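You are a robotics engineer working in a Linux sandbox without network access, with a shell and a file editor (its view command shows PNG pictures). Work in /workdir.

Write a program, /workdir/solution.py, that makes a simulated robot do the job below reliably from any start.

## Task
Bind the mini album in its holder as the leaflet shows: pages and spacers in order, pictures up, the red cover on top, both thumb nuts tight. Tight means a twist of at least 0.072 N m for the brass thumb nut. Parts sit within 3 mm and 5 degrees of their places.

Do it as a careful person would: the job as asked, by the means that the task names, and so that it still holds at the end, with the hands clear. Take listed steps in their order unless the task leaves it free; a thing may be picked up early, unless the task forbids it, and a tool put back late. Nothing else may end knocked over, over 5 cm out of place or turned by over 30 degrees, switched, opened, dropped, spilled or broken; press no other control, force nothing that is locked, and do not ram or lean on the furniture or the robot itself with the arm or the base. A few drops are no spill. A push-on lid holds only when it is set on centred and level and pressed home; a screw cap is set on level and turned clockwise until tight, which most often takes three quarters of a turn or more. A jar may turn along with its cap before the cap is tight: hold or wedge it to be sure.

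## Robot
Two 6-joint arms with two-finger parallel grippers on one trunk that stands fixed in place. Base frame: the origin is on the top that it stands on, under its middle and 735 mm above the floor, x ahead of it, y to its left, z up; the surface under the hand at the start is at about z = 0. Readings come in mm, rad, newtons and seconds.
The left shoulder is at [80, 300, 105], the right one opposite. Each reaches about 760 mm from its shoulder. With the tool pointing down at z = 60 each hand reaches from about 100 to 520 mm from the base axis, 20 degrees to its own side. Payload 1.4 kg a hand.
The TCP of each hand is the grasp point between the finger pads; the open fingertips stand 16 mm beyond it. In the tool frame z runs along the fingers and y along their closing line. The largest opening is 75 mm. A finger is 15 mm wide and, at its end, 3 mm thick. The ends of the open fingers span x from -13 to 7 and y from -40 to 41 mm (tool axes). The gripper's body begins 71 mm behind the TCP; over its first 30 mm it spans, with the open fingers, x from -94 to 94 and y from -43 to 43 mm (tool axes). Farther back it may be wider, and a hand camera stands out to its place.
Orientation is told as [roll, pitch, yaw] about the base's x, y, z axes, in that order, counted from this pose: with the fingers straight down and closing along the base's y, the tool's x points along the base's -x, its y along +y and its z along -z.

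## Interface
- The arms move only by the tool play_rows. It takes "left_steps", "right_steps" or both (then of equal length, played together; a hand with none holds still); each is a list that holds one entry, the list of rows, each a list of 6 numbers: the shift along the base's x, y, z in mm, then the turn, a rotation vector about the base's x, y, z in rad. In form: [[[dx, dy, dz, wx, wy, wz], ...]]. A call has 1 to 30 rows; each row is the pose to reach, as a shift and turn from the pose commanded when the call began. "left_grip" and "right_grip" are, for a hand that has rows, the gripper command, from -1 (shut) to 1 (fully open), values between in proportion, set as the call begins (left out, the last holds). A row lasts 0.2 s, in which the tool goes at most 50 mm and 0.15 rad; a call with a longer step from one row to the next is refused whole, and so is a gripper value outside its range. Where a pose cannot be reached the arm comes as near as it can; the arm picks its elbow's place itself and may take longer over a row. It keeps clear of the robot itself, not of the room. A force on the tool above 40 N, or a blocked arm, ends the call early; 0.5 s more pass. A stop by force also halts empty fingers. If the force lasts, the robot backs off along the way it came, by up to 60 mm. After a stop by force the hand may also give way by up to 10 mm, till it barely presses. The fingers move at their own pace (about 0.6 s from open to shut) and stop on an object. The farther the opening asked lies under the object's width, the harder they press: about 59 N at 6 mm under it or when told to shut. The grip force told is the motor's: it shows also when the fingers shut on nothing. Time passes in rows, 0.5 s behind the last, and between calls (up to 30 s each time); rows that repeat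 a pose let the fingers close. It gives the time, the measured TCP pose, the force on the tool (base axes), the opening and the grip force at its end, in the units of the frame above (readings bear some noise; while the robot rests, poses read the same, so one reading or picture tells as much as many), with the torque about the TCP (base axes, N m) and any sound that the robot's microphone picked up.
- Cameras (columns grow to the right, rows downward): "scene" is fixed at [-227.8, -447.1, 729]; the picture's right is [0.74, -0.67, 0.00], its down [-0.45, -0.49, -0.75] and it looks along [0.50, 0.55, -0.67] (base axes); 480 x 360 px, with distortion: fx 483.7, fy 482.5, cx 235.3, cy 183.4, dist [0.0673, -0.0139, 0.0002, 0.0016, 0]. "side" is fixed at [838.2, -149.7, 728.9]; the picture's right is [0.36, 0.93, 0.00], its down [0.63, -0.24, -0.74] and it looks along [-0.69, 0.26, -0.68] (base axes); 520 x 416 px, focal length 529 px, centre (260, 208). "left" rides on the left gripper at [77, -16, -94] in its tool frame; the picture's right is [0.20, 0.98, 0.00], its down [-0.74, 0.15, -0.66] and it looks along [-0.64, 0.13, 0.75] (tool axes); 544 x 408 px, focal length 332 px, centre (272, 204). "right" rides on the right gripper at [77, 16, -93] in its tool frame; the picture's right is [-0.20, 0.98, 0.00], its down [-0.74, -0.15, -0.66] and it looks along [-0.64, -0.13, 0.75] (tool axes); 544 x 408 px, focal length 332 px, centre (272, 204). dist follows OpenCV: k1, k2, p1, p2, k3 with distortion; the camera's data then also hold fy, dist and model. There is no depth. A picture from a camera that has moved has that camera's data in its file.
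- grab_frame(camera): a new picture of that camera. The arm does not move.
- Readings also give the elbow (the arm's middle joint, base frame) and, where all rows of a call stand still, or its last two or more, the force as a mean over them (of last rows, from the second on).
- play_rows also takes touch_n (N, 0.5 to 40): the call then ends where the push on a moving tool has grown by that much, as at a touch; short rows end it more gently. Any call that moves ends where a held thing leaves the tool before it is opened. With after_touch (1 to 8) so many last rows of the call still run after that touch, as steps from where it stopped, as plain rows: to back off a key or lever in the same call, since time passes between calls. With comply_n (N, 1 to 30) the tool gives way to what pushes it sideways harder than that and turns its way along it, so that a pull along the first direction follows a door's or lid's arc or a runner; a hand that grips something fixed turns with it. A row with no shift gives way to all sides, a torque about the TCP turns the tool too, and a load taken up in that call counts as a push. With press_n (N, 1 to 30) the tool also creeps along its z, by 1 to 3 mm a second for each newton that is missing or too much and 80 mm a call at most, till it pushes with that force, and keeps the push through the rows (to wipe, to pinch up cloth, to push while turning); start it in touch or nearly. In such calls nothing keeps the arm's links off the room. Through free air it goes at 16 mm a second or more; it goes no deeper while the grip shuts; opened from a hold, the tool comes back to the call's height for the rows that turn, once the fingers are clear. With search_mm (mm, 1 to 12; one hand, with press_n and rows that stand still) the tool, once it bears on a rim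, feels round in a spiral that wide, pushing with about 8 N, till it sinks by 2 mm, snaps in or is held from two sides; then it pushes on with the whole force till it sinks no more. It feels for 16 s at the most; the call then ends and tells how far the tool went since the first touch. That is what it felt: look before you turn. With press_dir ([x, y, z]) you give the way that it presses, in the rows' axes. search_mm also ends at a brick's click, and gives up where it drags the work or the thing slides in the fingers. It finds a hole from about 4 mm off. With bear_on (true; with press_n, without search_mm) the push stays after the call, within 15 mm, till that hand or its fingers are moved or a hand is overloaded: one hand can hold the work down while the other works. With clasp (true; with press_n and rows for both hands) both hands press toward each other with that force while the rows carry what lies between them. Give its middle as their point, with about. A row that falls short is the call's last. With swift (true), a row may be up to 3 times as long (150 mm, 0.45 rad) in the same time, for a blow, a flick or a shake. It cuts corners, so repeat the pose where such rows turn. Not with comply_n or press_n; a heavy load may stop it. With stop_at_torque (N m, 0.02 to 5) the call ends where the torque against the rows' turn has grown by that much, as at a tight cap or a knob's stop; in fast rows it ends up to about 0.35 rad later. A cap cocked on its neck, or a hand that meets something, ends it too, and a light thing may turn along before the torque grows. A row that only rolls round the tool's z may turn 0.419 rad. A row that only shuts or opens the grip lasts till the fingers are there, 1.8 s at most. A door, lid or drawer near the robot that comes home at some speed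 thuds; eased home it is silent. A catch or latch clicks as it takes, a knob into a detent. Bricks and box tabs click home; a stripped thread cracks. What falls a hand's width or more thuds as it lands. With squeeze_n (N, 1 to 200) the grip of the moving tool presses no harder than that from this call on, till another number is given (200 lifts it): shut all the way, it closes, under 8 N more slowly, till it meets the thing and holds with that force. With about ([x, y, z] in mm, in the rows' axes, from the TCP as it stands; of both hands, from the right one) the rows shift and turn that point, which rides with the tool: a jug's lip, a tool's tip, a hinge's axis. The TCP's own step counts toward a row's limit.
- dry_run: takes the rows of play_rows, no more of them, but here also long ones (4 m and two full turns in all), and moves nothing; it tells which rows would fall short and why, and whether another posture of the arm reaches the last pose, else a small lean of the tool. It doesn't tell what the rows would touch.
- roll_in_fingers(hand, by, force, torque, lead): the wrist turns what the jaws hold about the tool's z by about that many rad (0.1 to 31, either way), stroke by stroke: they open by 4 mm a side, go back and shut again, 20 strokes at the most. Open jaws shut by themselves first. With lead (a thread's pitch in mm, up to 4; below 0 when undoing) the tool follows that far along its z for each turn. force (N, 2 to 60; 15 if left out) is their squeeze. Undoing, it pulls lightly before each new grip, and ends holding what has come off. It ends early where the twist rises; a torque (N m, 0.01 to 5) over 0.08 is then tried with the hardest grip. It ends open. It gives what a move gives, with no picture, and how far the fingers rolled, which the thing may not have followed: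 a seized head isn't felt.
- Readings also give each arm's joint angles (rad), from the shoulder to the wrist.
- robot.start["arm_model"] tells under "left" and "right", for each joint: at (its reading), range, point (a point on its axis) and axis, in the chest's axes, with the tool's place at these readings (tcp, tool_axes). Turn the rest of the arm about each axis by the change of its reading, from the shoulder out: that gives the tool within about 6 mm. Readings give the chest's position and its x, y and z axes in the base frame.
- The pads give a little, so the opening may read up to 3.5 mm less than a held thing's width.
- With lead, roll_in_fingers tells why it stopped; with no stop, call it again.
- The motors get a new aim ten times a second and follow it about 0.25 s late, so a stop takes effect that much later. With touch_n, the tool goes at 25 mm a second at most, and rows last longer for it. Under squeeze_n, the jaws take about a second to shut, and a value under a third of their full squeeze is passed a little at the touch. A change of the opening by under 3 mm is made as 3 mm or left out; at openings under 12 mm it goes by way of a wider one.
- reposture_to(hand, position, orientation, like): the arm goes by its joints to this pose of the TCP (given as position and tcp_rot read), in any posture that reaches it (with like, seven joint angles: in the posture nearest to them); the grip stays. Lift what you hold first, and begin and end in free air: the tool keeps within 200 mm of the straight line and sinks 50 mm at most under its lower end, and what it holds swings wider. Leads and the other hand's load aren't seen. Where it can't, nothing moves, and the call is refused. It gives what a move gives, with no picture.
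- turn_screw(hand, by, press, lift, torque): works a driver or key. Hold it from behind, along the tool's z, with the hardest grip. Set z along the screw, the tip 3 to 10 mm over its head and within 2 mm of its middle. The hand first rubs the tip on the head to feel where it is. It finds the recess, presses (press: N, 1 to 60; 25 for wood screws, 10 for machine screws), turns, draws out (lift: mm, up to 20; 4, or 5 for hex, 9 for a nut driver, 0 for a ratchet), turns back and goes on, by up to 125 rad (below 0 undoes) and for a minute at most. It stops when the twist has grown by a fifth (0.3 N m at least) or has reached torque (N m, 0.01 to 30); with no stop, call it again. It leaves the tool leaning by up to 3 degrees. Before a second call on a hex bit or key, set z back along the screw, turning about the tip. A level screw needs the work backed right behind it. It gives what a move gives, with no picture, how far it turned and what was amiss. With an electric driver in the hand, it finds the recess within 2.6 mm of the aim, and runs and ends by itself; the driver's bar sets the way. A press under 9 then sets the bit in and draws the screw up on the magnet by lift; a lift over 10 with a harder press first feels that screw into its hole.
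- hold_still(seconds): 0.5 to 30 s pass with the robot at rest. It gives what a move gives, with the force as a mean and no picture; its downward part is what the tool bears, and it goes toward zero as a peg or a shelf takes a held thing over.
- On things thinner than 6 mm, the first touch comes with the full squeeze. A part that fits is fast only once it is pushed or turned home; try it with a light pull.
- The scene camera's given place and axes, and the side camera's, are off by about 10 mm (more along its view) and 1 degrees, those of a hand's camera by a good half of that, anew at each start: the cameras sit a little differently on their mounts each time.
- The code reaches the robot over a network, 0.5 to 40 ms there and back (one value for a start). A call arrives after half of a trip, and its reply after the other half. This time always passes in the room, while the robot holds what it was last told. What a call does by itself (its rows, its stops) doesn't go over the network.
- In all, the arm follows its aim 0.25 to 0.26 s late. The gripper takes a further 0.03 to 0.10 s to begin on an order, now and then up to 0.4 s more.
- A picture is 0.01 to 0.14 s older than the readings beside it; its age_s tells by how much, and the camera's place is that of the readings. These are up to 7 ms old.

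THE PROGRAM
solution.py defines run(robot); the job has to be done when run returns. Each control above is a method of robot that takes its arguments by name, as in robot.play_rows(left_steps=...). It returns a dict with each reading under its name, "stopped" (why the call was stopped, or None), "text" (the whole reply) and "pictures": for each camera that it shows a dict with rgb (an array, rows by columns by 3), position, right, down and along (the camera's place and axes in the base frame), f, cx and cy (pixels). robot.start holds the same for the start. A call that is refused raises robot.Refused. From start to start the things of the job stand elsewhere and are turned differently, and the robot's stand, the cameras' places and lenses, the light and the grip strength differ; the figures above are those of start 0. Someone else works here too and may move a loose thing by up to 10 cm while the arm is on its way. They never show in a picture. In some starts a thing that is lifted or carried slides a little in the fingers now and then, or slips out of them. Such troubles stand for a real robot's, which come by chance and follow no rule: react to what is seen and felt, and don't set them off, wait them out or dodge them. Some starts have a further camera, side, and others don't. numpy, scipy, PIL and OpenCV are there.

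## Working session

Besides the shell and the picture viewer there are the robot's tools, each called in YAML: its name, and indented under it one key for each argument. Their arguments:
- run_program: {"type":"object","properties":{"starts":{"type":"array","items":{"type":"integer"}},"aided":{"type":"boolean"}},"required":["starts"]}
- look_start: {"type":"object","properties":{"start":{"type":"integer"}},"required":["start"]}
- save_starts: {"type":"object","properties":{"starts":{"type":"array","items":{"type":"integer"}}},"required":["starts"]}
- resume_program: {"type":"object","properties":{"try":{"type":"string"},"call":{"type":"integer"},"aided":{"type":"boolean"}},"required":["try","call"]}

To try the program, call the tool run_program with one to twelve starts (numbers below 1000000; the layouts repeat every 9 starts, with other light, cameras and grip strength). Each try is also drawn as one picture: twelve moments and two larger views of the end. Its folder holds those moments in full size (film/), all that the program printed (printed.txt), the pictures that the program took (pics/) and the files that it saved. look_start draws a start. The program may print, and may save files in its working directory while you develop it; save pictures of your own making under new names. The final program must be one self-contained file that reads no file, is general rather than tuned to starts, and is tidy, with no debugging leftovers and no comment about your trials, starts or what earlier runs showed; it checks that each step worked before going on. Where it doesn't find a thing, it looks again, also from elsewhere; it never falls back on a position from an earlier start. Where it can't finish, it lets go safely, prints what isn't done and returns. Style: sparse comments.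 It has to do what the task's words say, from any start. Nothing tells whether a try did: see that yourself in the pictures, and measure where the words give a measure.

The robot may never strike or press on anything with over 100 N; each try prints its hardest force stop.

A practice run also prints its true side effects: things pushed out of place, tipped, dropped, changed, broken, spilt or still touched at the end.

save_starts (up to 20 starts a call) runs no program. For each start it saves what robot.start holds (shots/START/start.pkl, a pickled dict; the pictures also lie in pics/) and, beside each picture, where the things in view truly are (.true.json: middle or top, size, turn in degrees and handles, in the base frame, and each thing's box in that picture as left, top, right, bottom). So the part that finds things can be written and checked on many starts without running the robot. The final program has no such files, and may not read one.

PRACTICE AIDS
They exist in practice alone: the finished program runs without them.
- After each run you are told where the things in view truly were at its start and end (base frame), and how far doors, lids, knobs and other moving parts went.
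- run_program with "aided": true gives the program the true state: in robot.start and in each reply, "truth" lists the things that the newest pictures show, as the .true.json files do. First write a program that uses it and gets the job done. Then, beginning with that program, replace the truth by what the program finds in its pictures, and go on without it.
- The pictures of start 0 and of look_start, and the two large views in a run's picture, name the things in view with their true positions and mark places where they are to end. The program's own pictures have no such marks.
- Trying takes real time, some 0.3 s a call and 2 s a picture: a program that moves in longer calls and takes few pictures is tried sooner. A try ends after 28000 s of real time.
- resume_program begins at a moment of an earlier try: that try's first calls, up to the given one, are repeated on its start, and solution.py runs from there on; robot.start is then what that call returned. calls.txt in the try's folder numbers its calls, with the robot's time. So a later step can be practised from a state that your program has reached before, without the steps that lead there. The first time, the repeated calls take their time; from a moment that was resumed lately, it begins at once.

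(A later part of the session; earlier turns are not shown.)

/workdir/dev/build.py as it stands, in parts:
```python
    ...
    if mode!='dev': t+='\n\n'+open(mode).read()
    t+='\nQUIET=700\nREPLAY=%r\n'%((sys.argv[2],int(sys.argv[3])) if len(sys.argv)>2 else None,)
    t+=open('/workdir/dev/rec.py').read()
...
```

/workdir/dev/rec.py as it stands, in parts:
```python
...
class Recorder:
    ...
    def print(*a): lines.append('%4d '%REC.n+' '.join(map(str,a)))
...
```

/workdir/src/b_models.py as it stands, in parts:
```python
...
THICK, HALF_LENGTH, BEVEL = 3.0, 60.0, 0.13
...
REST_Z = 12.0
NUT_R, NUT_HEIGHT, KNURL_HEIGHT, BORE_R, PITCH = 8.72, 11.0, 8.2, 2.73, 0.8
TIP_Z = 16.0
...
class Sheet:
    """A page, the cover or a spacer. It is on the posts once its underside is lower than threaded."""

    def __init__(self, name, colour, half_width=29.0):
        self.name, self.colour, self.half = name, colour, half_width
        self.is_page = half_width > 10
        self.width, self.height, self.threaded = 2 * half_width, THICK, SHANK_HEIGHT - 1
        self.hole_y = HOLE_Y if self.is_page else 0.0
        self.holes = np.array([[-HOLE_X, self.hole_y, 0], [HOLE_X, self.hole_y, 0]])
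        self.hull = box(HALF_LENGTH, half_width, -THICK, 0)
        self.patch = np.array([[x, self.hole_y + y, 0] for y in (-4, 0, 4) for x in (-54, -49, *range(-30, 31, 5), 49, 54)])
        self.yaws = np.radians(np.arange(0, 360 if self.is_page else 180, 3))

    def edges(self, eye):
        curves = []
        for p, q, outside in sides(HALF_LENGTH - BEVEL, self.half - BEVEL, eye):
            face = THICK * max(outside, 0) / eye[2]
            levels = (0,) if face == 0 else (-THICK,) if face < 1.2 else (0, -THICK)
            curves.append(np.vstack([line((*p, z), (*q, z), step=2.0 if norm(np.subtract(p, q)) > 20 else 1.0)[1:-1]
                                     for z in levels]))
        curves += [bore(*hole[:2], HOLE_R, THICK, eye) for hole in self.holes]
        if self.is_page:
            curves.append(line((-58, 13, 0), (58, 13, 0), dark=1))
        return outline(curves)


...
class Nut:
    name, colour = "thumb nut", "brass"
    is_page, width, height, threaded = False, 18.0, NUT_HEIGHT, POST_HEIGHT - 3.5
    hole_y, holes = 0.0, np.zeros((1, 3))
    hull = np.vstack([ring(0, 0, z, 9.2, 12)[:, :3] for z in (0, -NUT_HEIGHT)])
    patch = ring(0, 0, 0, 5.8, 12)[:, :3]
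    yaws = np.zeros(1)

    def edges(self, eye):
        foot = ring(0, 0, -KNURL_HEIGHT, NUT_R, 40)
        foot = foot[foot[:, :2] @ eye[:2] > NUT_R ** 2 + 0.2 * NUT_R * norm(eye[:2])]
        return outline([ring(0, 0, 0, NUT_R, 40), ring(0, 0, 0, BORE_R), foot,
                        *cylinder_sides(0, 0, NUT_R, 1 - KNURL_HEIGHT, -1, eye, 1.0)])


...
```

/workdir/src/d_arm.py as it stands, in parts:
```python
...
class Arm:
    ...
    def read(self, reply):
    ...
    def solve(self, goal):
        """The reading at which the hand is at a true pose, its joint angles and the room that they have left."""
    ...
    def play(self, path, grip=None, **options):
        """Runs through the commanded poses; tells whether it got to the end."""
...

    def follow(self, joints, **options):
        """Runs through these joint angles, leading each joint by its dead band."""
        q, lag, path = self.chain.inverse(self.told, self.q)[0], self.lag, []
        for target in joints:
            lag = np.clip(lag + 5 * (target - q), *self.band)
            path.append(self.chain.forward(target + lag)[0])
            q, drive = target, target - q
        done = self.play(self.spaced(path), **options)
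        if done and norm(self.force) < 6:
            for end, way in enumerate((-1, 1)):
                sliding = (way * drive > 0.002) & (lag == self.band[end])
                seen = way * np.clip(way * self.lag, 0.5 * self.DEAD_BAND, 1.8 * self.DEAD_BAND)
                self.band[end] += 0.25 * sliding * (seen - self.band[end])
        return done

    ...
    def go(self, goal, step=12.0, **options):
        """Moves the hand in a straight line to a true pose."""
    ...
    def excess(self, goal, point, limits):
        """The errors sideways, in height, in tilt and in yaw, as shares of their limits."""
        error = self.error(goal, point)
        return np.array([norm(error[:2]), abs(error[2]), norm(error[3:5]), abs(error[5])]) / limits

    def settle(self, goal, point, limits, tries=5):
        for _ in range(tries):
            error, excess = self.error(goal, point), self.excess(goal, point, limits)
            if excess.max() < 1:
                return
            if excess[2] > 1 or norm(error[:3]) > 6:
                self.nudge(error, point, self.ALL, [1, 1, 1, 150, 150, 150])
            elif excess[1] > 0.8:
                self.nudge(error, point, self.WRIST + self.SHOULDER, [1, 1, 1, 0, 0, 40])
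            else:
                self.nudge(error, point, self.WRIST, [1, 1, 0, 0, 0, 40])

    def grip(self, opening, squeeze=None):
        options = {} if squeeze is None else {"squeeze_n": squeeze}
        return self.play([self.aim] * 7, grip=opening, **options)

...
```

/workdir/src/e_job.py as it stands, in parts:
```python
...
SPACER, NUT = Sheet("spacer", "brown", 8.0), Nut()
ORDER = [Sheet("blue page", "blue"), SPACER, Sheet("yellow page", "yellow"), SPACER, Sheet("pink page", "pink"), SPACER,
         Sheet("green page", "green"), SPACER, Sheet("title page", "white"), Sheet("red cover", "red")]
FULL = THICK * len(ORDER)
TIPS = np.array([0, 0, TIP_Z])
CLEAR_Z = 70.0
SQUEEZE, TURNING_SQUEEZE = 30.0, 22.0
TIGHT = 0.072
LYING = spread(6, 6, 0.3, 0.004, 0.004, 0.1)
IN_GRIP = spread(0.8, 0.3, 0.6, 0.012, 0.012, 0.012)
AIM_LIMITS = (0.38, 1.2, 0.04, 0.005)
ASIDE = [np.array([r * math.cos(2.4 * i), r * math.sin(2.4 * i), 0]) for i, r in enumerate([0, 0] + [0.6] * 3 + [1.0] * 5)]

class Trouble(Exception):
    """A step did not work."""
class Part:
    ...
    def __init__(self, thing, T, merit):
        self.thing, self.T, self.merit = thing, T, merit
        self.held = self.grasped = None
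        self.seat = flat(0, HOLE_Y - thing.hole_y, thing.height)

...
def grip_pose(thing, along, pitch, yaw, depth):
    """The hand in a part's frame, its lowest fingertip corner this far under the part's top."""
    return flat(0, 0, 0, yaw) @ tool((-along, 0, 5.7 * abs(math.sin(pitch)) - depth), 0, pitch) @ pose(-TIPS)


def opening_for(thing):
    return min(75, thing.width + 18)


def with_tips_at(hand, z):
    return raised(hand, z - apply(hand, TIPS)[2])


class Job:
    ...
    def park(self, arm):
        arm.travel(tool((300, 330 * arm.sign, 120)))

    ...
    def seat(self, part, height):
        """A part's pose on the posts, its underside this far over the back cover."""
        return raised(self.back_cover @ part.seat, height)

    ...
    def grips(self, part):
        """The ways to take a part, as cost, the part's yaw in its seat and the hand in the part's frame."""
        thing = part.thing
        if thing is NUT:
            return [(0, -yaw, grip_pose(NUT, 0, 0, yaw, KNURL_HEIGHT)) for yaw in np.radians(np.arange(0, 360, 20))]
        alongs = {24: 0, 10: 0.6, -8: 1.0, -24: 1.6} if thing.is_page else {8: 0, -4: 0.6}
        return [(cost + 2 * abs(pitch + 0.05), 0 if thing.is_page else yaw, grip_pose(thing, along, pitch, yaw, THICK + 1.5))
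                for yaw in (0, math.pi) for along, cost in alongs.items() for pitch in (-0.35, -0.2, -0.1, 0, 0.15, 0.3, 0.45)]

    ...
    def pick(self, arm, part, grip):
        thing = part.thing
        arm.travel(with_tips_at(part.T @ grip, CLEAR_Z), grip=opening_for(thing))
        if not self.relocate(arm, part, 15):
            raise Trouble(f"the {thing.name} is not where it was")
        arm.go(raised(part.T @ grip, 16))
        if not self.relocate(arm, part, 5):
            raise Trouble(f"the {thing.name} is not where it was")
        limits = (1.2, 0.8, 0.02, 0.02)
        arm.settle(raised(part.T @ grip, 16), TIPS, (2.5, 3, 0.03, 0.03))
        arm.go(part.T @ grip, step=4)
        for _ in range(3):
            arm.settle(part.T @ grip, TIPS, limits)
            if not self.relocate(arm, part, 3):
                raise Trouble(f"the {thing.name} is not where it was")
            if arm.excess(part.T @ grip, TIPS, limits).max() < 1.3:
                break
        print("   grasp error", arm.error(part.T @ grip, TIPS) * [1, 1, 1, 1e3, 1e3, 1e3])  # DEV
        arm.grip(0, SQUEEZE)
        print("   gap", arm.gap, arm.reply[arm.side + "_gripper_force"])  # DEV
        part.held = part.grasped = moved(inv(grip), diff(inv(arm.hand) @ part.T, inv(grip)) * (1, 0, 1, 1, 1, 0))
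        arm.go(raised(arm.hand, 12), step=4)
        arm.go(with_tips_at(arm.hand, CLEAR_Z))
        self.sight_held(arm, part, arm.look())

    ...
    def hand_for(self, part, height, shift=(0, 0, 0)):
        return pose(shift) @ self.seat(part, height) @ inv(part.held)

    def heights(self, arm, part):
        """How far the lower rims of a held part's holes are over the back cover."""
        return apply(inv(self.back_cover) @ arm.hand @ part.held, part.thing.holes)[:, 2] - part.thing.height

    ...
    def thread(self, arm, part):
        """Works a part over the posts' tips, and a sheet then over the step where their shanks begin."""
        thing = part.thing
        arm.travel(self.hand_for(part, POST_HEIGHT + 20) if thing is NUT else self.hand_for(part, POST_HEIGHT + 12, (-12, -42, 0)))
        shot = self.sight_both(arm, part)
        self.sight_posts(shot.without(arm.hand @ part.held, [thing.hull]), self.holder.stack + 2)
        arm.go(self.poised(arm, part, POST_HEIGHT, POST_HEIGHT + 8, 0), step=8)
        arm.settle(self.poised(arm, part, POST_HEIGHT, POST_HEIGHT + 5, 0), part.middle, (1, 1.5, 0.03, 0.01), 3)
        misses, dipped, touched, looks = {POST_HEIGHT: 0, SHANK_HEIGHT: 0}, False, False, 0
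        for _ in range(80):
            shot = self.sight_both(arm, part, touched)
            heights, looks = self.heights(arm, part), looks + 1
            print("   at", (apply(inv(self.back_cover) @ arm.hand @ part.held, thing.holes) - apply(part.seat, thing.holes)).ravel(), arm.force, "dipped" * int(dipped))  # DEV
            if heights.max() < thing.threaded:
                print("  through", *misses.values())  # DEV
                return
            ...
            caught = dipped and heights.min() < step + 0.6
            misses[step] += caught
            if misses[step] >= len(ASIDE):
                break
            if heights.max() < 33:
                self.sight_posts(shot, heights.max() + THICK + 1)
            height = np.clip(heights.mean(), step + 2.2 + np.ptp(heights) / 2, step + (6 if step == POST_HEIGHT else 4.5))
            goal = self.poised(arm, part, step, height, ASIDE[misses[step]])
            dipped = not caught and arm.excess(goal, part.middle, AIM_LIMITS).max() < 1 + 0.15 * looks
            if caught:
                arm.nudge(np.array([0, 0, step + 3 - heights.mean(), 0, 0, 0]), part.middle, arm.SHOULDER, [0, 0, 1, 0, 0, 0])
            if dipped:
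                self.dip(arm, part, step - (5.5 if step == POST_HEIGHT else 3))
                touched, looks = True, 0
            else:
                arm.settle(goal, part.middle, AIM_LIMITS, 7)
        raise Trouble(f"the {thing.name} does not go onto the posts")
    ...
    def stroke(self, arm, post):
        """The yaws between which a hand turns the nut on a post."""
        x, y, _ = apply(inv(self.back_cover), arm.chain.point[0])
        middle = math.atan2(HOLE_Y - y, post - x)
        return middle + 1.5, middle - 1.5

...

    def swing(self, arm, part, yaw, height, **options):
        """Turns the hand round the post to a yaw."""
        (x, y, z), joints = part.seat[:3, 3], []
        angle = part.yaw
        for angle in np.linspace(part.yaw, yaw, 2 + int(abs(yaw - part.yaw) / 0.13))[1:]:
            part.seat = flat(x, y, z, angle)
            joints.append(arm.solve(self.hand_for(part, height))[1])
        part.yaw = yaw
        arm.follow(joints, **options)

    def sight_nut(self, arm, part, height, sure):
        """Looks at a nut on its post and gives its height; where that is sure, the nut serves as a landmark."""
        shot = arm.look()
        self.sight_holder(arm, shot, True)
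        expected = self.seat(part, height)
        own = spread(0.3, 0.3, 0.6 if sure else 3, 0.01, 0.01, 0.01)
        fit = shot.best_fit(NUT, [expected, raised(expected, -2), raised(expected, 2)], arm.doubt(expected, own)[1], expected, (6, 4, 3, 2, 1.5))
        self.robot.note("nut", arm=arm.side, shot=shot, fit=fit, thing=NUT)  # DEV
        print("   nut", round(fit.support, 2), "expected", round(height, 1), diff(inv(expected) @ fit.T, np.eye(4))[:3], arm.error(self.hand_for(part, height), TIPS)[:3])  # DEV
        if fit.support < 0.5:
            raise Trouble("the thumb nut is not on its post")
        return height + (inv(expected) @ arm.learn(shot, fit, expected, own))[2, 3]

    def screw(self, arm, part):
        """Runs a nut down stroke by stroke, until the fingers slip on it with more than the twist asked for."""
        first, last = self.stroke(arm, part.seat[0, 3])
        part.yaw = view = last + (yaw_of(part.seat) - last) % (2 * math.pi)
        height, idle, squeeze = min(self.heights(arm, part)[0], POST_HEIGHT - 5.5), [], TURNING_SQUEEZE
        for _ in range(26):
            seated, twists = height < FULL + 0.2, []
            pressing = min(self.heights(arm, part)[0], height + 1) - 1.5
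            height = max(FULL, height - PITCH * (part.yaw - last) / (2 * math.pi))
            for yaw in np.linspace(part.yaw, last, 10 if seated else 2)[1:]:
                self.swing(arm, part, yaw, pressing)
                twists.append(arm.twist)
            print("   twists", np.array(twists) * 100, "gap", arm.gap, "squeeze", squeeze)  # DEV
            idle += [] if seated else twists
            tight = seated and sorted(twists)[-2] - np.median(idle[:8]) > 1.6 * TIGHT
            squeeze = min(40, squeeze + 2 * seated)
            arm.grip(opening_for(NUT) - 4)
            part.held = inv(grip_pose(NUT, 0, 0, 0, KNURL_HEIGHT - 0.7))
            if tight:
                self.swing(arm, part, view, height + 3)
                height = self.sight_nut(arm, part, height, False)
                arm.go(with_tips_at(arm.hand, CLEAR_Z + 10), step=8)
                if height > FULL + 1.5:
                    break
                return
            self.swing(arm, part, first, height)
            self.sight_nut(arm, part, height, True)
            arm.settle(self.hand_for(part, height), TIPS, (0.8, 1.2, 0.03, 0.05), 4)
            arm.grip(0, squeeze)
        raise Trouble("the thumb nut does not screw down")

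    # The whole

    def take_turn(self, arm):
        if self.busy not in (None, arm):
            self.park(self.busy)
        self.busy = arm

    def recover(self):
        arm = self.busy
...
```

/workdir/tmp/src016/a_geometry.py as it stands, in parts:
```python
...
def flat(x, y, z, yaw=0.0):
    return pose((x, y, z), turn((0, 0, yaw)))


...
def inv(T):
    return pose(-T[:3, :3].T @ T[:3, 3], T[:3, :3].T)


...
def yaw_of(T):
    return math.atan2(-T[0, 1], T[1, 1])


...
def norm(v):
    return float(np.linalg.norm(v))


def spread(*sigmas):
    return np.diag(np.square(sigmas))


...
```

```bash
cd /workdir
python3 - <<'E'
p='/workdir/src/b_models.py';t=open(p).read()
t=t.replace("BORE_R, PITCH = 8.72,","BORE_R, PITCH = 8.7,")
t=t.replace('''    """A page, the cover or a spacer. It is on the posts once its underside is lower than threaded."""
''','''    """A page, the cover or a spacer. It is on the posts once its underside is lower than threaded."""
    in_grip, aim_limits = spread(0.8, 0.3, 0.6, 0.012, 0.012, 0.012), (0.38, 1.2, 0.04, 0.005)
''')
t=t.replace('''    hole_y, holes = 0.0, np.zeros((1, 3))
''','''    in_grip, aim_limits = spread(6, 0.3, 8, 0.012, 0.012, 0.012), (0.4, 1.2, 0.04, 0.15)
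    hole_y, holes = 0.0, np.zeros((1, 3))
''')
open(p,'w').write(t)
p='/workdir/src/d_arm.py';t=open(p).read()
t=t.replace('''    def follow(self, joints, **options):
        """Runs through these joint angles, leading each joint by its dead band."""''','''    def follow(self, joints, unhindered=True, **options):
        """Runs through these joint angles, leading each joint by its dead band."""''')
t=t.replace("if done and norm(self.force) < 6:","if done and unhindered and norm(self.force) < 6:")
t=t.replace("[1, 1, 1, 0, 0, 40])","[1, 1, 1, 0, 0, 0.2 / limits[3]])").replace("[1, 1, 0, 0, 0, 40])","[1, 1, 0, 0, 0, 0.2 / limits[3]])")
t=t.replace("return self.play([self.aim] * 7, grip=opening, **options)","return self.play([self.aim] * (2 if opening else 5), grip=opening, **options)")
open(p,'w').write(t)
p='/workdir/src/e_job.py';t=open(p).read()
t=t.replace('''IN_GRIP = spread(0.8, 0.3, 0.6, 0.012, 0.012, 0.012)
AIM_LIMITS = (0.38, 1.2, 0.04, 0.005)
''','')
t=t.replace("IN_GRIP","thing.in_grip").replace("AIM_LIMITS","thing.aim_limits")
t=t.replace("grip_pose(NUT, 0, 0, yaw, KNURL_HEIGHT))","grip_pose(NUT, 0, 0, yaw, NUT_DEPTH))").replace("KNURL_HEIGHT - 0.7","NUT_DEPTH")
t=t.replace("TIGHT = 0.072\n","TIGHT, NUT_DEPTH = 0.072, 7.5\n")
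t=t.replace("limits = (1.2, 0.8, 0.02, 0.02)","limits = (1.2, 0.8, 0.02, 4 * thing.aim_limits[3])")
t=t.replace("TIPS, (2.5, 3, 0.03, 0.03))","TIPS, (2.5, 3, 0.03, 1.5 * limits[3]))")
t=t.replace("part.middle, (1, 1.5, 0.03, 0.01), 3)","part.middle, (1, 1.5, 0.03, 2 * thing.aim_limits[3]), 3)")
t=t.replace('''            dipped = not caught and arm.excess''','''            print("     excess", arm.excess(goal, part.middle, thing.aim_limits))  # DEV
            dipped = not caught and arm.excess''')
a=t.index("    def swing(");b=t.index("    def sight_nut(")
t=t[:a]+'''    def swing(self, arm, part, yaw, height):
        """Turns the hand round the post to a yaw."""
        joints = []
        for part.yaw in np.linspace(part.yaw, yaw, 2 + int(abs(yaw - part.yaw) / 0.13))[1:]:
            part.seat = flat(*part.seat[:3, 3], part.yaw)
            joints.append(arm.solve(self.hand_for(part, height))[1])
        arm.follow(joints, unhindered=arm.gap > NUT.width + 4)

'''+t[b:]
a=t.index("    def screw(");b=t.index("    # The whole")
t=t[:a]+'''    def twists_hard(self, arm, part, last, height, idle):
        """Turns on in short steps; tells whether the wrist twisted well over the mark more than once."""
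        hard = 0
        for yaw in np.arange(part.yaw - 0.3, last - 0.1, -0.3):
            self.swing(arm, part, yaw, height)
            print("   twist", arm.twist, "idle", idle, "gap", arm.gap)  # DEV
            hard += arm.twist - idle > 1.7 * TIGHT
            if hard == 3:
                break
        return hard >= 2

    def screw(self, arm, part):
        """Runs a nut down stroke by stroke; the squeeze limits the twist, for the fingers slip on the tight nut."""
        first, last = self.stroke(arm, part.seat[0, 3])
        part.yaw = view = last + (yaw_of(part.seat) - last) % (2 * math.pi)
        height, idle, squeeze, tight = THREAD_START, [], TURNING_SQUEEZE, False
        for _ in range(26):
            pressing = min(self.heights(arm, part)[0], height + 1) - 1.5
            drop = PITCH * (part.yaw - last) / (2 * math.pi)
            if height > FULL:
                self.swing(arm, part, last, pressing)
                idle.append(arm.twist)
            else:
                tight = self.twists_hard(arm, part, last, pressing, np.median(idle))
                squeeze = min(36, squeeze + 2)
            height = max(FULL, height - drop)
            arm.grip(opening_for(NUT) - 4)
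            part.held = inv(grip_pose(NUT, 0, 0, 0, NUT_DEPTH))
            if tight:
                break
            self.swing(arm, part, first, height)
            self.sight_nut(arm, part, height, True)
            arm.settle(self.hand_for(part, height), TIPS, (1.0, 1.2, 0.03, 0.1), 4)
            arm.grip(0, squeeze)
        self.swing(arm, part, view, height + 3)
        height = self.sight_nut(arm, part, height, False)
        arm.go(with_tips_at(arm.hand, CLEAR_Z + 10), step=8)
        if not tight or height > FULL + 1.5:
            raise Trouble("the thumb nut does not screw down")

'''+t[b:]
t=t.replace("FULL = THICK * len(ORDER)\n","FULL, THREAD_START = THICK * len(ORDER), 34.7\n")
t=t.replace("self.held = self.grasped = None","self.held = self.grasped = self.yaw = None")
open(p,'w').write(t)
E
cat > dev/e_sheets.py <<'E'
_init=Job.__init__
def __init__(s,robot): _init(s,robot)
_plan=Job.plan
class Done(Exception): pass
def plan(s,part):
    if part.thing is NUT:
        a,g=_plan(s,part); print('nut plan',a.side); s.park(s.busy); raise Done
    return _plan(s,part)
Job.plan=plan
E
sed -i 's/QUIET=700/QUIET=200/' dev/build.py; python3 dev/build.py dev/e_sheets.py
```

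```text
1228 lines
```

run_program:
  starts: [10,11,12,13,14,15,16,17]
  aided: true

```text
start 10: the program ran to its end; ended at 256 s after 213 calls; force stops 0; side effects: none; picture: runs/022_start10/film.png
truly, at the start (base frame, mm): blue album page middle [219.0, -160.0, 12.0], turned -85.0 degrees; chipboard spacer middle [322.0, 212.0, 11.0], turned 0.0 degrees; yellow album page middle [236.0, 379.0, 12.0], turned -107.0 degrees; chipboard spacer middle [344.0, -111.0, 11.0], turned 23.0 degrees; pink album page middle [211.0, -73.0, 12.0], turned -85.0 degrees; chipboard spacer middle [368.0, 212.0, 11.0], turned 0.0 degrees; green album page middle [186.0, 210.0, 12.0], turned -107.0 degrees; chipboard spacer middle [386.0, -93.0, 11.0], turned 23.0 degrees; white title page middle [211.0, 294.0, 11.0], turned -107.0 degrees; album front cover middle [227.0, -248.0, 11.0], turned -85.0 degrees; brass thumb nut middle [357.0, 114.0, 6.0], turned -93.0 degrees; brass thumb nut middle [361.0, 21.0, 6.0], turned -88.0 degrees; album leaflet middle [521.0, 230.0, 133.0], turned -86.0 degrees; spacer rest middle [345.0, 212.0, 5.0], turned 0.0 degrees; letter t type block middle [549.0, -223.0, 12.0], turned 3.0 degrees; wood furniture strip middle [492.0, -155.0, 6.0], turned 90.0 degrees
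truly, at the end (base frame, mm): blue album page middle [242.0, 85.0, 20.0], turned -90.0 degrees; chipboard spacer middle [322.0, 212.0, 11.0], turned 0.0 degrees; yellow album page middle [236.0, 379.0, 12.0], turned -107.0 degrees; chipboard spacer middle [241.0, 105.0, 22.0], turned -90.0 degrees; pink album page middle [211.0, -73.0, 12.0], turned -85.0 degrees; chipboard spacer middle [368.0, 212.0, 11.0], turned 0.0 degrees; green album page middle [186.0, 210.0, 12.0], turned -107.0 degrees; chipboard spacer middle [386.0, -93.0, 11.0], turned 23.0 degrees; white title page middle [211.0, 294.0, 11.0], turned -107.0 degrees; album front cover middle [227.0, -248.0, 11.0], turned -85.0 degrees; brass thumb nut middle [357.0, 114.0, 6.0], turned -93.0 degrees; brass thumb nut middle [361.0, 21.0, 6.0], turned -88.0 degrees; album back cover middle [241.0, 85.0, 36.0], turned -90.0 degrees; page rest middle [211.0, 294.0, 5.0], turned -107.0 degrees; spacer rest middle [345.0, 212.0, 5.0], turned 0.0 degrees; album leaflet middle [521.0, 230.0, 133.0], turned -86.0 degrees
   self.work()
    ~~~~~~~~~^^
  File "solution.py", line 1136, in work
    part = max((p for p in self.parts if p.thing is thing), key=lambda p: p.merit)
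ValueError: max() iterable argument is empty
 
cpu 42

start 11: the program ran to its end; ended at 259 s after 170 calls; force stops 0; side effects: none; picture: runs/022_start11/film.png
truly, at the start (base frame, mm): blue album page middle [164.0, -120.0, 12.0], turned -92.0 degrees; chipboard spacer middle [328.0, 215.0, 11.0], turned 11.0 degrees; yellow album page middle [218.0, 376.0, 12.0], turned -95.0 degrees; chipboard spacer middle [297.0, -86.0, 11.0], turned -25.0 degrees; pink album page middle [167.0, -32.0, 12.0], turned -92.0 degrees; chipboard spacer middle [373.0, 224.0, 11.0], turned 11.0 degrees; green album page middle [203.0, 201.0, 12.0], turned -95.0 degrees; chipboard spacer middle [339.0, -105.0, 11.0], turned -25.0 degrees; white title page middle [210.0, 288.0, 11.0], turned -95.0 degrees; album front cover middle [161.0, -208.0, 11.0], turned -92.0 degrees; brass thumb nut middle [352.0, 104.0, 6.0], turned -81.0 degrees; brass thumb nut middle [300.0, 14.0, 6.0], turned -84.0 degrees; spacer rest middle [350.0, 219.0, 5.0], turned 11.0 degrees; album leaflet middle [520.0, 190.0, 133.0], turned -93.0 degrees; letter t type block middle [549.0, -223.0, 12.0], turned 3.0 degrees; wood furniture strip middle [492.0, -155.0, 6.0], turned 90.0 degrees
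truly, at the end (base frame, mm): blue album page middle [242.0, 85.0, 20.0], turned -90.0 degrees; chipboard spacer middle [328.0, 215.0, 11.0], turned 11.0 degrees; yellow album page middle [218.0, 376.0, 12.0], turned -95.0 degrees; chipboard spacer middle [297.0, -86.0, 11.0], turned -25.0 degrees; pink album page middle [167.0, -32.0, 12.0], turned -92.0 degrees; chipboard spacer middle [242.0, 105.0, 22.0], turned -90.0 degrees; green album page middle [203.0, 201.0, 12.0], turned -95.0 degrees; chipboard spacer middle [339.0, -105.0, 11.0], turned -25.0 degrees; white title page middle [210.0, 288.0, 11.0], turned -95.0 degrees; album front cover middle [161.0, -208.0, 11.0], turned -92.0 degrees; brass thumb nut middle [352.0, 104.0, 6.0], turned -81.0 degrees; brass thumb nut middle [300.0, 14.0, 6.0], turned -84.0 degrees; album back cover middle [242.0, 85.0, 36.0], turned -90.0 degrees; spacer rest middle [350.0, 219.0, 5.0], turned 11.0 degrees; page rest middle [210.0, 288.0, 5.0], turned -95.0 degrees; spacer rest middle [318.0, -95.0, 5.0], turned -25.0 degrees
   self.work()
    ~~~~~~~~~^^
  File "solution.py", line 1136, in work
    part = max((p for p in self.parts if p.thing is thing), key=lambda p: p.merit)
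ValueError: max() iterable argument is empty
 
cpu 59

start 12: the program ran to its end; ended at 85 s after 47 calls; force stops 0; side effects: none; picture: runs/022_start12/film.png
truly, at the start (base frame, mm): blue album page middle [194.0, -112.0, 12.0], turned -116.0 degrees; chipboard spacer middle [387.0, 240.0, 11.0], turned 6.0 degrees; yellow album page middle [246.0, 392.0, 12.0], turned -106.0 degrees; chipboard spacer middle [374.0, -68.0, 11.0], turned 28.0 degrees; pink album page middle [232.0, -33.0, 12.0], turned -116.0 degrees; chipboard spacer middle [433.0, 245.0, 11.0], turned 6.0 degrees; green album page middle [199.0, 223.0, 12.0], turned -106.0 degrees; chipboard spacer middle [415.0, -46.0, 11.0], turned 28.0 degrees; white title page middle [223.0, 307.0, 11.0], turned -106.0 degrees; album front cover middle [155.0, -191.0, 11.0], turned -116.0 degrees; brass thumb nut middle [435.0, 148.0, 6.0], turned -93.0 degrees; brass thumb nut middle [399.0, 72.0, 6.0], turned -88.0 degrees; spacer rest middle [410.0, 243.0, 5.0], turned 6.0 degrees; album leaflet middle [572.0, 192.0, 133.0], turned -88.0 degrees; page rest middle [223.0, 307.0, 5.0], turned -106.0 degrees; wood furniture strip middle [542.0, -155.0, 6.0], turned 90.0 degrees
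truly, at the end (base frame, mm): blue album page middle [194.0, -112.0, 12.0], turned -116.0 degrees; chipboard spacer middle [387.0, 240.0, 11.0], turned 6.0 degrees; yellow album page middle [246.0, 392.0, 12.0], turned -106.0 degrees; chipboard spacer middle [374.0, -68.0, 11.0], turned 28.0 degrees; pink album page middle [232.0, -33.0, 12.0], turned -116.0 degrees; chipboard spacer middle [433.0, 245.0, 11.0], turned 6.0 degrees; green album page middle [199.0, 223.0, 12.0], turned -106.0 degrees; chipboard spacer middle [415.0, -46.0, 11.0], turned 28.0 degrees; white title page middle [223.0, 307.0, 11.0], turned -106.0 degrees; album front cover middle [155.0, -191.0, 11.0], turned -116.0 degrees; brass thumb nut middle [435.0, 148.0, 6.0], turned -93.0 degrees; brass thumb nut middle [399.0, 72.0, 6.0], turned -88.0 degrees; page rest middle [223.0, 307.0, 5.0], turned -106.0 degrees; spacer rest middle [394.0, -57.0, 5.0], turned 28.0 degrees; page rest middle [194.0, -112.0, 5.0], turned -116.0 degrees; spacer rest middle [410.0, 243.0, 5.0], turned 6.0 degrees
   self.work()
    ~~~~~~~~~^^
  File "solution.py", line 1136, in work
    part = max((p for p in self.parts if p.thing is thing), key=lambda p: p.merit)
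ValueError: max() iterable argument is empty
 
cpu 32

start 13: the program ran to its end; ended at 773 s after 784 calls; force stops 0; side effects: none; picture: runs/022_start13/film.png
truly, at the start (base frame, mm): blue album page middle [160.0, -124.0, 12.0], turned -88.0 degrees; chipboard spacer middle [320.0, 254.0, 11.0], turned -23.0 degrees; yellow album page middle [220.0, 377.0, 12.0], turned -103.0 degrees; chipboard spacer middle [384.0, -68.0, 11.0], turned 14.0 degrees; pink album page middle [157.0, -36.0, 12.0], turned -88.0 degrees; chipboard spacer middle [362.0, 236.0, 11.0], turned -23.0 degrees; green album page middle [180.0, 206.0, 12.0], turned -103.0 degrees; chipboard spacer middle [428.0, -57.0, 11.0], turned 14.0 degrees; white title page middle [200.0, 292.0, 11.0], turned -103.0 degrees; album front cover middle [162.0, -212.0, 11.0], turned -88.0 degrees; brass thumb nut middle [253.0, -17.0, 6.0], turned -123.0 degrees; brass thumb nut middle [332.0, -3.0, 6.0], turned -110.0 degrees; album leaflet middle [515.0, 341.0, 133.0], turned -90.0 degrees; spacer rest middle [341.0, 245.0, 5.0], turned -23.0 degrees; letter t type block middle [549.0, -223.0, 12.0], turned 3.0 degrees; wood furniture strip middle [492.0, -155.0, 6.0], turned 90.0 degrees
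truly, at the end (base frame, mm): blue album page middle [242.0, 86.0, 20.0], turned -90.0 degrees; chipboard spacer middle [242.0, 106.0, 33.0], turned -90.0 degrees; yellow album page middle [242.0, 85.0, 26.0], turned -90.0 degrees; chipboard spacer middle [243.0, 106.0, 21.0], turned -90.0 degrees; pink album page middle [243.0, 84.0, 32.0], turned -90.0 degrees; chipboard spacer middle [242.0, 106.0, 39.0], turned -90.0 degrees; green album page middle [243.0, 85.0, 38.0], turned -90.0 degrees; chipboard spacer middle [243.0, 106.0, 27.0], turned -90.0 degrees; white title page middle [243.0, 85.0, 42.0], turned -90.0 degrees; album front cover middle [242.0, 85.0, 45.0], turned -90.0 degrees; brass thumb nut middle [253.0, -17.0, 6.0], turned -123.0 degrees; brass thumb nut middle [332.0, -3.0, 6.0], turned -110.0 degrees; spacer rest middle [341.0, 245.0, 5.0], turned -23.0 degrees; page rest middle [200.0, 292.0, 5.0], turned -103.0 degrees; spacer rest middle [406.0, -63.0, 5.0], turned 14.0 degrees; album back cover middle [242.0, 85.0, 36.0], turned -90.0 degrees
 s.park(s.busy); raise Done
        ~~~~~^^^^^^^^
  File "solution.py", line 906, in plan
    raise Trouble(f"the {part.thing.name} is out of reach")
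<run_path>.Trouble: the thumb nut is out of reach
 
cpu 61

start 14: the program ran to its end; ended at 1011 s after 913 calls; force stops 0; side effects: album leaflet is still touched; picture: runs/022_start14/film.png
truly, at the start (base frame, mm): blue album page middle [170.0, -140.0, 12.0], turned -83.0 degrees; chipboard spacer middle [324.0, 231.0, 11.0], turned -1.0 degrees; yellow album page middle [235.0, 403.0, 12.0], turned -95.0 degrees; chipboard spacer middle [322.0, -117.0, 11.0], turned 25.0 degrees; pink album page middle [159.0, -53.0, 12.0], turned -83.0 degrees; chipboard spacer middle [370.0, 230.0, 11.0], turned -1.0 degrees; green album page middle [219.0, 228.0, 12.0], turned -95.0 degrees; chipboard spacer middle [364.0, -97.0, 11.0], turned 25.0 degrees; white title page middle [227.0, 315.0, 11.0], turned -95.0 degrees; album front cover middle [181.0, -228.0, 11.0], turned -83.0 degrees; brass thumb nut middle [382.0, 125.0, 6.0], turned -65.0 degrees; brass thumb nut middle [358.0, 60.0, 6.0], turned -64.0 degrees; spacer rest middle [347.0, 231.0, 5.0], turned -1.0 degrees; album leaflet middle [524.0, 231.0, 133.0], turned -95.0 degrees; letter t type block middle [549.0, -223.0, 12.0], turned 3.0 degrees; page rest middle [227.0, 315.0, 5.0], turned -95.0 degrees
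truly, at the end (base frame, mm): blue album page middle [243.0, 85.0, 20.0], turned -90.0 degrees; chipboard spacer middle [242.0, 106.0, 27.0], turned -90.0 degrees; yellow album page middle [243.0, 85.0, 26.0], turned -90.0 degrees; chipboard spacer middle [243.0, 106.0, 21.0], turned -90.0 degrees; pink album page middle [242.0, 85.0, 32.0], turned -90.0 degrees; chipboard spacer middle [243.0, 106.0, 33.0], turned -90.0 degrees; green album page middle [242.0, 85.0, 38.0], turned -90.0 degrees; chipboard spacer middle [243.0, 107.0, 39.0], turned -90.0 degrees; white title page middle [242.0, 86.0, 42.0], turned -90.0 degrees; album front cover middle [242.0, 86.0, 48.0], turned -90.0 degrees; brass thumb nut middle [382.0, 125.0, 6.0], turned -65.0 degrees; brass thumb nut middle [358.0, 60.0, 6.0], turned -64.0 degrees; album leaflet middle [603.0, 229.0, 133.0], turned -100.0 degrees; letter k type block middle [549.0, -75.0, 12.0], turned 5.0 degrees; letter y type block middle [613.0, -75.0, 12.0], turned -4.0 degrees; spacer rest middle [345.0, 231.0, 5.0], turned -2.0 degrees
rm, part, grip)
    ~~~~~~~~~^^^^^^^^^^^^^^^^^
  File "solution.py", line 923, in pick
    raise Trouble(f"the {thing.name} is not where it was")
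<run_path>.Trouble: the red cover is not where it was
 
cpu 84

start 15: the program ran to its end; ended at 72 s after 43 calls; force stops 0; side effects: none; picture: runs/022_start15/film.png
truly, at the start (base frame, mm): blue album page middle [218.0, -129.0, 12.0], turned -78.0 degrees; chipboard spacer middle [314.0, 248.0, 11.0], turned 17.0 degrees; yellow album page middle [182.0, 397.0, 12.0], turned -89.0 degrees; chipboard spacer middle [337.0, -90.0, 11.0], turned -12.0 degrees; pink album page middle [200.0, -43.0, 12.0], turned -78.0 degrees; chipboard spacer middle [358.0, 261.0, 11.0], turned 17.0 degrees; green album page middle [185.0, 221.0, 12.0], turned -89.0 degrees; chipboard spacer middle [382.0, -100.0, 11.0], turned -12.0 degrees; white title page middle [183.0, 309.0, 11.0], turned -89.0 degrees; album front cover middle [237.0, -215.0, 11.0], turned -78.0 degrees; brass thumb nut middle [386.0, 101.0, 6.0], turned -78.0 degrees; brass thumb nut middle [361.0, 40.0, 6.0], turned -78.0 degrees; spacer rest middle [336.0, 255.0, 5.0], turned 17.0 degrees; album leaflet middle [525.0, 217.0, 133.0], turned -94.0 degrees; letter t type block middle [549.0, -223.0, 12.0], turned 3.0 degrees; wood furniture strip middle [492.0, -155.0, 6.0], turned 90.0 degrees
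truly, at the end (base frame, mm): blue album page middle [218.0, -129.0, 12.0], turned -78.0 degrees; chipboard spacer middle [314.0, 248.0, 11.0], turned 17.0 degrees; yellow album page middle [182.0, 397.0, 12.0], turned -89.0 degrees; chipboard spacer middle [337.0, -90.0, 11.0], turned -12.0 degrees; pink album page middle [200.0, -43.0, 12.0], turned -78.0 degrees; chipboard spacer middle [358.0, 261.0, 11.0], turned 17.0 degrees; green album page middle [185.0, 221.0, 12.0], turned -89.0 degrees; chipboard spacer middle [382.0, -100.0, 11.0], turned -12.0 degrees; white title page middle [183.0, 309.0, 11.0], turned -89.0 degrees; album front cover middle [237.0, -215.0, 11.0], turned -78.0 degrees; brass thumb nut middle [386.0, 101.0, 6.0], turned -78.0 degrees; brass thumb nut middle [361.0, 40.0, 6.0], turned -78.0 degrees; spacer rest middle [359.0, -95.0, 5.0], turned -12.0 degrees; spacer rest middle [336.0, 255.0, 5.0], turned 17.0 degrees; page rest middle [218.0, -129.0, 5.0], turned -78.0 degrees; page rest middle [183.0, 309.0, 5.0], turned -89.0 degrees
   self.work()
    ~~~~~~~~~^^
  File "solution.py", line 1136, in work
    part = max((p for p in self.parts if p.thing is thing), key=lambda p: p.merit)
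ValueError: max() iterable argument is empty
 
cpu 27

start 16: the program ran to its end; ended at 609 s after 563 calls; force stops 0; side effects: none; picture: runs/022_start16/film.png
truly, at the start (base frame, mm): blue album page middle [181.0, -117.0, 12.0], turned -80.0 degrees; chipboard spacer middle [377.0, 278.0, 11.0], turned 17.0 degrees; yellow album page middle [269.0, 387.0, 12.0], turned -91.0 degrees; chipboard spacer middle [415.0, -65.0, 11.0], turned 2.0 degrees; pink album page middle [165.0, -31.0, 12.0], turned -80.0 degrees; chipboard spacer middle [421.0, 291.0, 11.0], turned 17.0 degrees; green album page middle [267.0, 211.0, 12.0], turned -91.0 degrees; chipboard spacer middle [461.0, -64.0, 11.0], turned 2.0 degrees; white title page middle [268.0, 299.0, 11.0], turned -91.0 degrees; album front cover middle [197.0, -204.0, 11.0], turned -80.0 degrees; brass thumb nut middle [410.0, 105.0, 6.0], turned -75.0 degrees; brass thumb nut middle [321.0, -7.0, 6.0], turned -122.0 degrees; spacer rest middle [399.0, 284.0, 5.0], turned 17.0 degrees; album leaflet middle [568.0, 317.0, 133.0], turned -91.0 degrees; page rest middle [268.0, 299.0, 5.0], turned -91.0 degrees; wood furniture strip middle [542.0, -155.0, 6.0], turned 90.0 degrees
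truly, at the end (base frame, mm): blue album page middle [292.0, 85.0, 20.0], turned -90.0 degrees; chipboard spacer middle [291.0, 106.0, 21.0], turned -90.0 degrees; yellow album page middle [292.0, 85.0, 26.0], turned -90.0 degrees; chipboard spacer middle [292.0, 106.0, 27.0], turned -91.0 degrees; pink album page middle [291.0, 84.0, 32.0], turned -90.0 degrees; chipboard spacer middle [291.0, 105.0, 33.0], turned -90.0 degrees; green album page middle [292.0, 84.0, 38.0], turned -90.0 degrees; chipboard spacer middle [292.0, 106.0, 39.0], turned -90.0 degrees; white title page middle [291.0, 85.0, 42.0], turned -90.0 degrees; album front cover middle [292.0, 85.0, 45.0], turned -90.0 degrees; brass thumb nut middle [410.0, 105.0, 6.0], turned -75.0 degrees; brass thumb nut middle [321.0, -7.0, 6.0], turned -122.0 degrees; page rest middle [268.0, 299.0, 5.0], turned -91.0 degrees; spacer rest middle [399.0, 284.0, 5.0], turned 17.0 degrees; album leaflet middle [568.0, 317.0, 133.0], turned -91.0 degrees; album back cover middle [292.0, 85.0, 36.0], turned -90.0 degrees
olution.py", line 1178, in plan
    a,g=_plan(s,part); print('nut plan',a.side); s.park(s.busy); raise Done
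                                                                 ^^^^^^^^^^
<run_path>.Done
 
cpu 53

start 17: the program ran to its end; ended at 788 s after 804 calls; force stops 0; side effects: none; picture: runs/022_start17/film.png
truly, at the start (base frame, mm): blue album page middle [199.0, -140.0, 12.0], turned -76.0 degrees; chipboard spacer middle [316.0, 282.0, 11.0], turned 4.0 degrees; yellow album page middle [211.0, 415.0, 12.0], turned -93.0 degrees; chipboard spacer middle [339.0, -63.0, 11.0], turned -27.0 degrees; pink album page middle [177.0, -55.0, 12.0], turned -76.0 degrees; chipboard spacer middle [362.0, 285.0, 11.0], turned 4.0 degrees; green album page middle [200.0, 239.0, 12.0], turned -93.0 degrees; chipboard spacer middle [380.0, -84.0, 11.0], turned -27.0 degrees; white title page middle [205.0, 327.0, 11.0], turned -93.0 degrees; album front cover middle [221.0, -225.0, 11.0], turned -76.0 degrees; brass thumb nut middle [261.0, 156.0, 6.0], turned -90.0 degrees; brass thumb nut middle [386.0, 52.0, 6.0], turned -125.0 degrees; spacer rest middle [339.0, 284.0, 5.0], turned 4.0 degrees; album leaflet middle [526.0, 264.0, 133.0], turned -88.0 degrees; letter t type block middle [549.0, -223.0, 12.0], turned 3.0 degrees; wood furniture strip middle [492.0, -155.0, 6.0], turned 90.0 degrees
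truly, at the end (base frame, mm): blue album page middle [243.0, 84.0, 20.0], turned -90.0 degrees; chipboard spacer middle [243.0, 105.0, 21.0], turned -90.0 degrees; yellow album page middle [243.0, 84.0, 26.0], turned -90.0 degrees; chipboard spacer middle [243.0, 105.0, 33.0], turned -90.0 degrees; pink album page middle [243.0, 84.0, 32.0], turned -90.0 degrees; chipboard spacer middle [242.0, 106.0, 39.0], turned -90.0 degrees; green album page middle [243.0, 84.0, 38.0], turned -90.0 degrees; chipboard spacer middle [243.0, 105.0, 27.0], turned -90.0 degrees; white title page middle [243.0, 84.0, 42.0], turned -90.0 degrees; album front cover middle [243.0, 85.0, 45.0], turned -90.0 degrees; brass thumb nut middle [261.0, 156.0, 6.0], turned -90.0 degrees; brass thumb nut middle [386.0, 52.0, 6.0], turned -125.0 degrees; spacer rest middle [339.0, 284.0, 5.0], turned 4.0 degrees; page rest middle [205.0, 327.0, 5.0], turned -93.0 degrees; page rest middle [199.0, -140.0, 5.0], turned -76.0 degrees; album leaflet middle [526.0, 264.0, 133.0], turned -88.0 degrees
olution.py", line 1178, in plan
    a,g=_plan(s,part); print('nut plan',a.side); s.park(s.busy); raise Done
                                                                 ^^^^^^^^^^
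<run_path>.Done
 
cpu 59
```

```bash
cd /workdir; for s in 10 11 12 15; do echo "== $s"; grep -v "excess\|checkpoint" runs/022_start$s/out.txt | grep -v "^  File\|^    [a-z~_]\|   at \|posts\|grasp err" | cut -c1-150 | head -48; done
```

```text
== 10
   8    mount left 0.93 [ 61.3 -12.5 -77.7]
  10    holder left 0.97 0.77 [243.3 102.3  16.7]
  31    mount right 0.94 [ 73.4  17.6 -91.6]
  33    holder right 0.99 0.72 [243.1  87.   21.2]
  49    spacer [ 368.6 -108.4   11.7] 113 0.95
  49    spacer [410.8 -90.   12.2] 113 0.94
  49    spacer [336.   91.1  11.5] 90 0.56
  49    thumb nut [379.9 116.8  11. ] 0 0.99
  49    thumb nut [384.9  24.1  11. ] 0 0.98
  49    spacer [389.  213.4  12.3] 90 0.89
  49    spacer [342.9 213.2  12.3] 90 0.88
  49    title page [531.3 226.8  11.9] 173 0.52
  49    red cover [530.3  71.1  13.5] -1 0.53
  49    blue page [ 226.3 -162.7   12. ] 5 0.9
  49    pink page [218.3 -74.9  12. ] 5 0.95
  49    red cover [ 235.7 -249.9   12. ] 6 0.8
  50    plan cost 0.1 crowding 0.0 yaw 0.09
  50 blue page right [-24.    0.   -3.9] 0.1
  59    gap 57.2 26.3
 156   through 0 2
 158    low [-0.4 -0.2  7.3 -0.4 -0.3  7.5] [-0.9  0.   1.5]
 161    seated 0.85 [-1.1  0.2  0.7 -1.3 -1.3 -1.7]
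 162    plan cost 0.3 crowding 0.0 yaw 1.98
 162 spacer right [-8.   0.  -3.4] 0.2
 178    gap 15.0 27.3
 208   through 0 0
 210    low [-0.8 -0.7 11.  -0.8 -0.7 11. ] [-0.6  0.4  1.8]
 213    seated 0.83 [-0.9 -0.8 -0.6 -0.9 -5.4 -4.7]
 213 Traceback (most recent call last):
          ~~~~^^^^^
    Job(robot).bind()
ValueError: max() iterable argument is empty

== 11
   8    mount left 0.94 [ 80.2 -17.  -99.2]
  10    holder left 0.98 0.82 [246.6 119.1  17.2]
  31    mount right 0.94 [ 75.4  11.4 -81.9]
  33    holder right 0.97 0.65 [234.9  93.9  19.9]
  49    spacer [360.9 -97.9  12.4] 64 0.93
  49    spacer [339.1  96.5  11.1] 89 0.53
  49    thumb nut [377.8 112.6  11. ] 0 1.0
  49    thumb nut [323.8  22.1  11.2] 0 0.94
  49    spacer [395.4 227.8  10.9] 100 0.96
  49    spacer [349.7 219.4  11.6] 100 0.94
  49    spacer [ 343.1 -112.2   11.9] 63 0.81
  49    spacer [301.8 -90.8  12.2] 63 0.74
  49    blue page [ 168.  -120.8   12. ] -4 0.9
  49    red cover [ 161.2 -209.5   12.1] -4 0.82
  49    pink page [170.4 -35.4  12. ] -4 0.92
  50    plan cost 0.1 crowding 0.0 yaw -0.07
  50 blue page right [-24.    0.   -3.9] 0.1
  58    gap 57.3 27.0
 102   through 0 0
 104    low [ 1.   0.2  6.4  1.  -0.1  6.6] [ 0.6 -0.3  0.8]
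 107    seated 0.84 [ 0.   0.3  0.7 -0.2 -2.8 -2.2]
 108    plan cost 0.1 crowding 0.0 yaw 1.75
 108 spacer left [-8.   0.  -4.5] 0.0
 112    short: left None ['left hand out of reach, approached as far as the arm can: row 5 (row 5: joint 6 at its end (1 is at the shoulder); short by
 113 Trouble: the spacer is not where it was
 133    plan cost 0.1 crowding 0.0 yaw 1.74
 133 spacer left [-8.   0.  -4.5] 0.0
 146    gap 15.0 29.3
 165   through 0 0
 167    low [ 0.2 -0.4  9.2  0.2 -0.2  9. ] [0.5 1.7 1.5]
 170    seated 0.83 [-0.4 -0.6 -0.  -1.2 -1.4  3. ]
 170 Traceback (most recent call last):
          ~~~~^^^^^
    Job(robot).bind()
ValueError: max() iterable argument is empty

== 12
   8    mount left 0.92 [ 83.4 -16.4 -92.2]
  10    holder left 0.98 1.0 [291.4  91.7  13.9]
  35    mount right 0.94 [ 67.   19.9 -91.7]
  37    holder right 1.0 0.83 [296.4  69.7  19.2]
  47    thumb nut [404.   72.4  10.8] 0 0.91
  47    thumb nut [440.6 148.1  10.9] 0 0.95
  47    spacer [393.3 239.8  13.9] 95 0.94
  47    spacer [440.1 244.1  13.5] 95 0.87
  47    yellow page [250.3 390.8  12.1] -16 0.95
  47    title page [225.6 306.3  12. ] -16 0.97
  47    spacer [225.6  80.2  12.1] 90 0.56
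  47    green page [200.9 221.3  12. ] -16 0.99
  47    spacer [382.5 -71.3  12.2] 119 0.9
  47    spacer [422.7 -49.4  12.1] 119 0.88
  47    red cover [535.8  61.2  12.9] -175 0.59
  47 Traceback (most recent call last):
          ~~~~^^^^^
    Job(robot).bind()
ValueError: max() iterable argument is empty

== 15
   8    mount left 0.94 [ 71.  -17.  -91.3]
  10    holder left 0.98 0.82 [241.4  99.6  15.9]
  31    mount right 0.94 [ 74.6  14.2 -95.6]
  33    holder right 0.99 0.85 [244.   63.6  16.2]
  43    spacer [396.7 -98.6  12.4] 78 0.98
  43    spacer [351.3 -88.7  12.8] 78 0.97
  43    spacer [ 393.1 -115.6   12.3] 78 0.51
  43    red cover [492.  129.9  12.3] -164 0.54
  43    thumb nut [376.2  42.1  11.1] 0 1.0
  43    thumb nut [400.6 103.   11.1] 0 0.98
  43    spacer [372.1 261.6  12.7] 107 0.98
  43    spacer [327.7 248.   12.7] 107 0.98
  43    title page [530.7 220.9  10.5] 169 0.57
  43    red cover [515.7  66.3  12.6] -3 0.57
  43 Traceback (most recent call last):
          ~~~~^^^^^
    Job(robot).bind()
ValueError: max() iterable argument is empty
```

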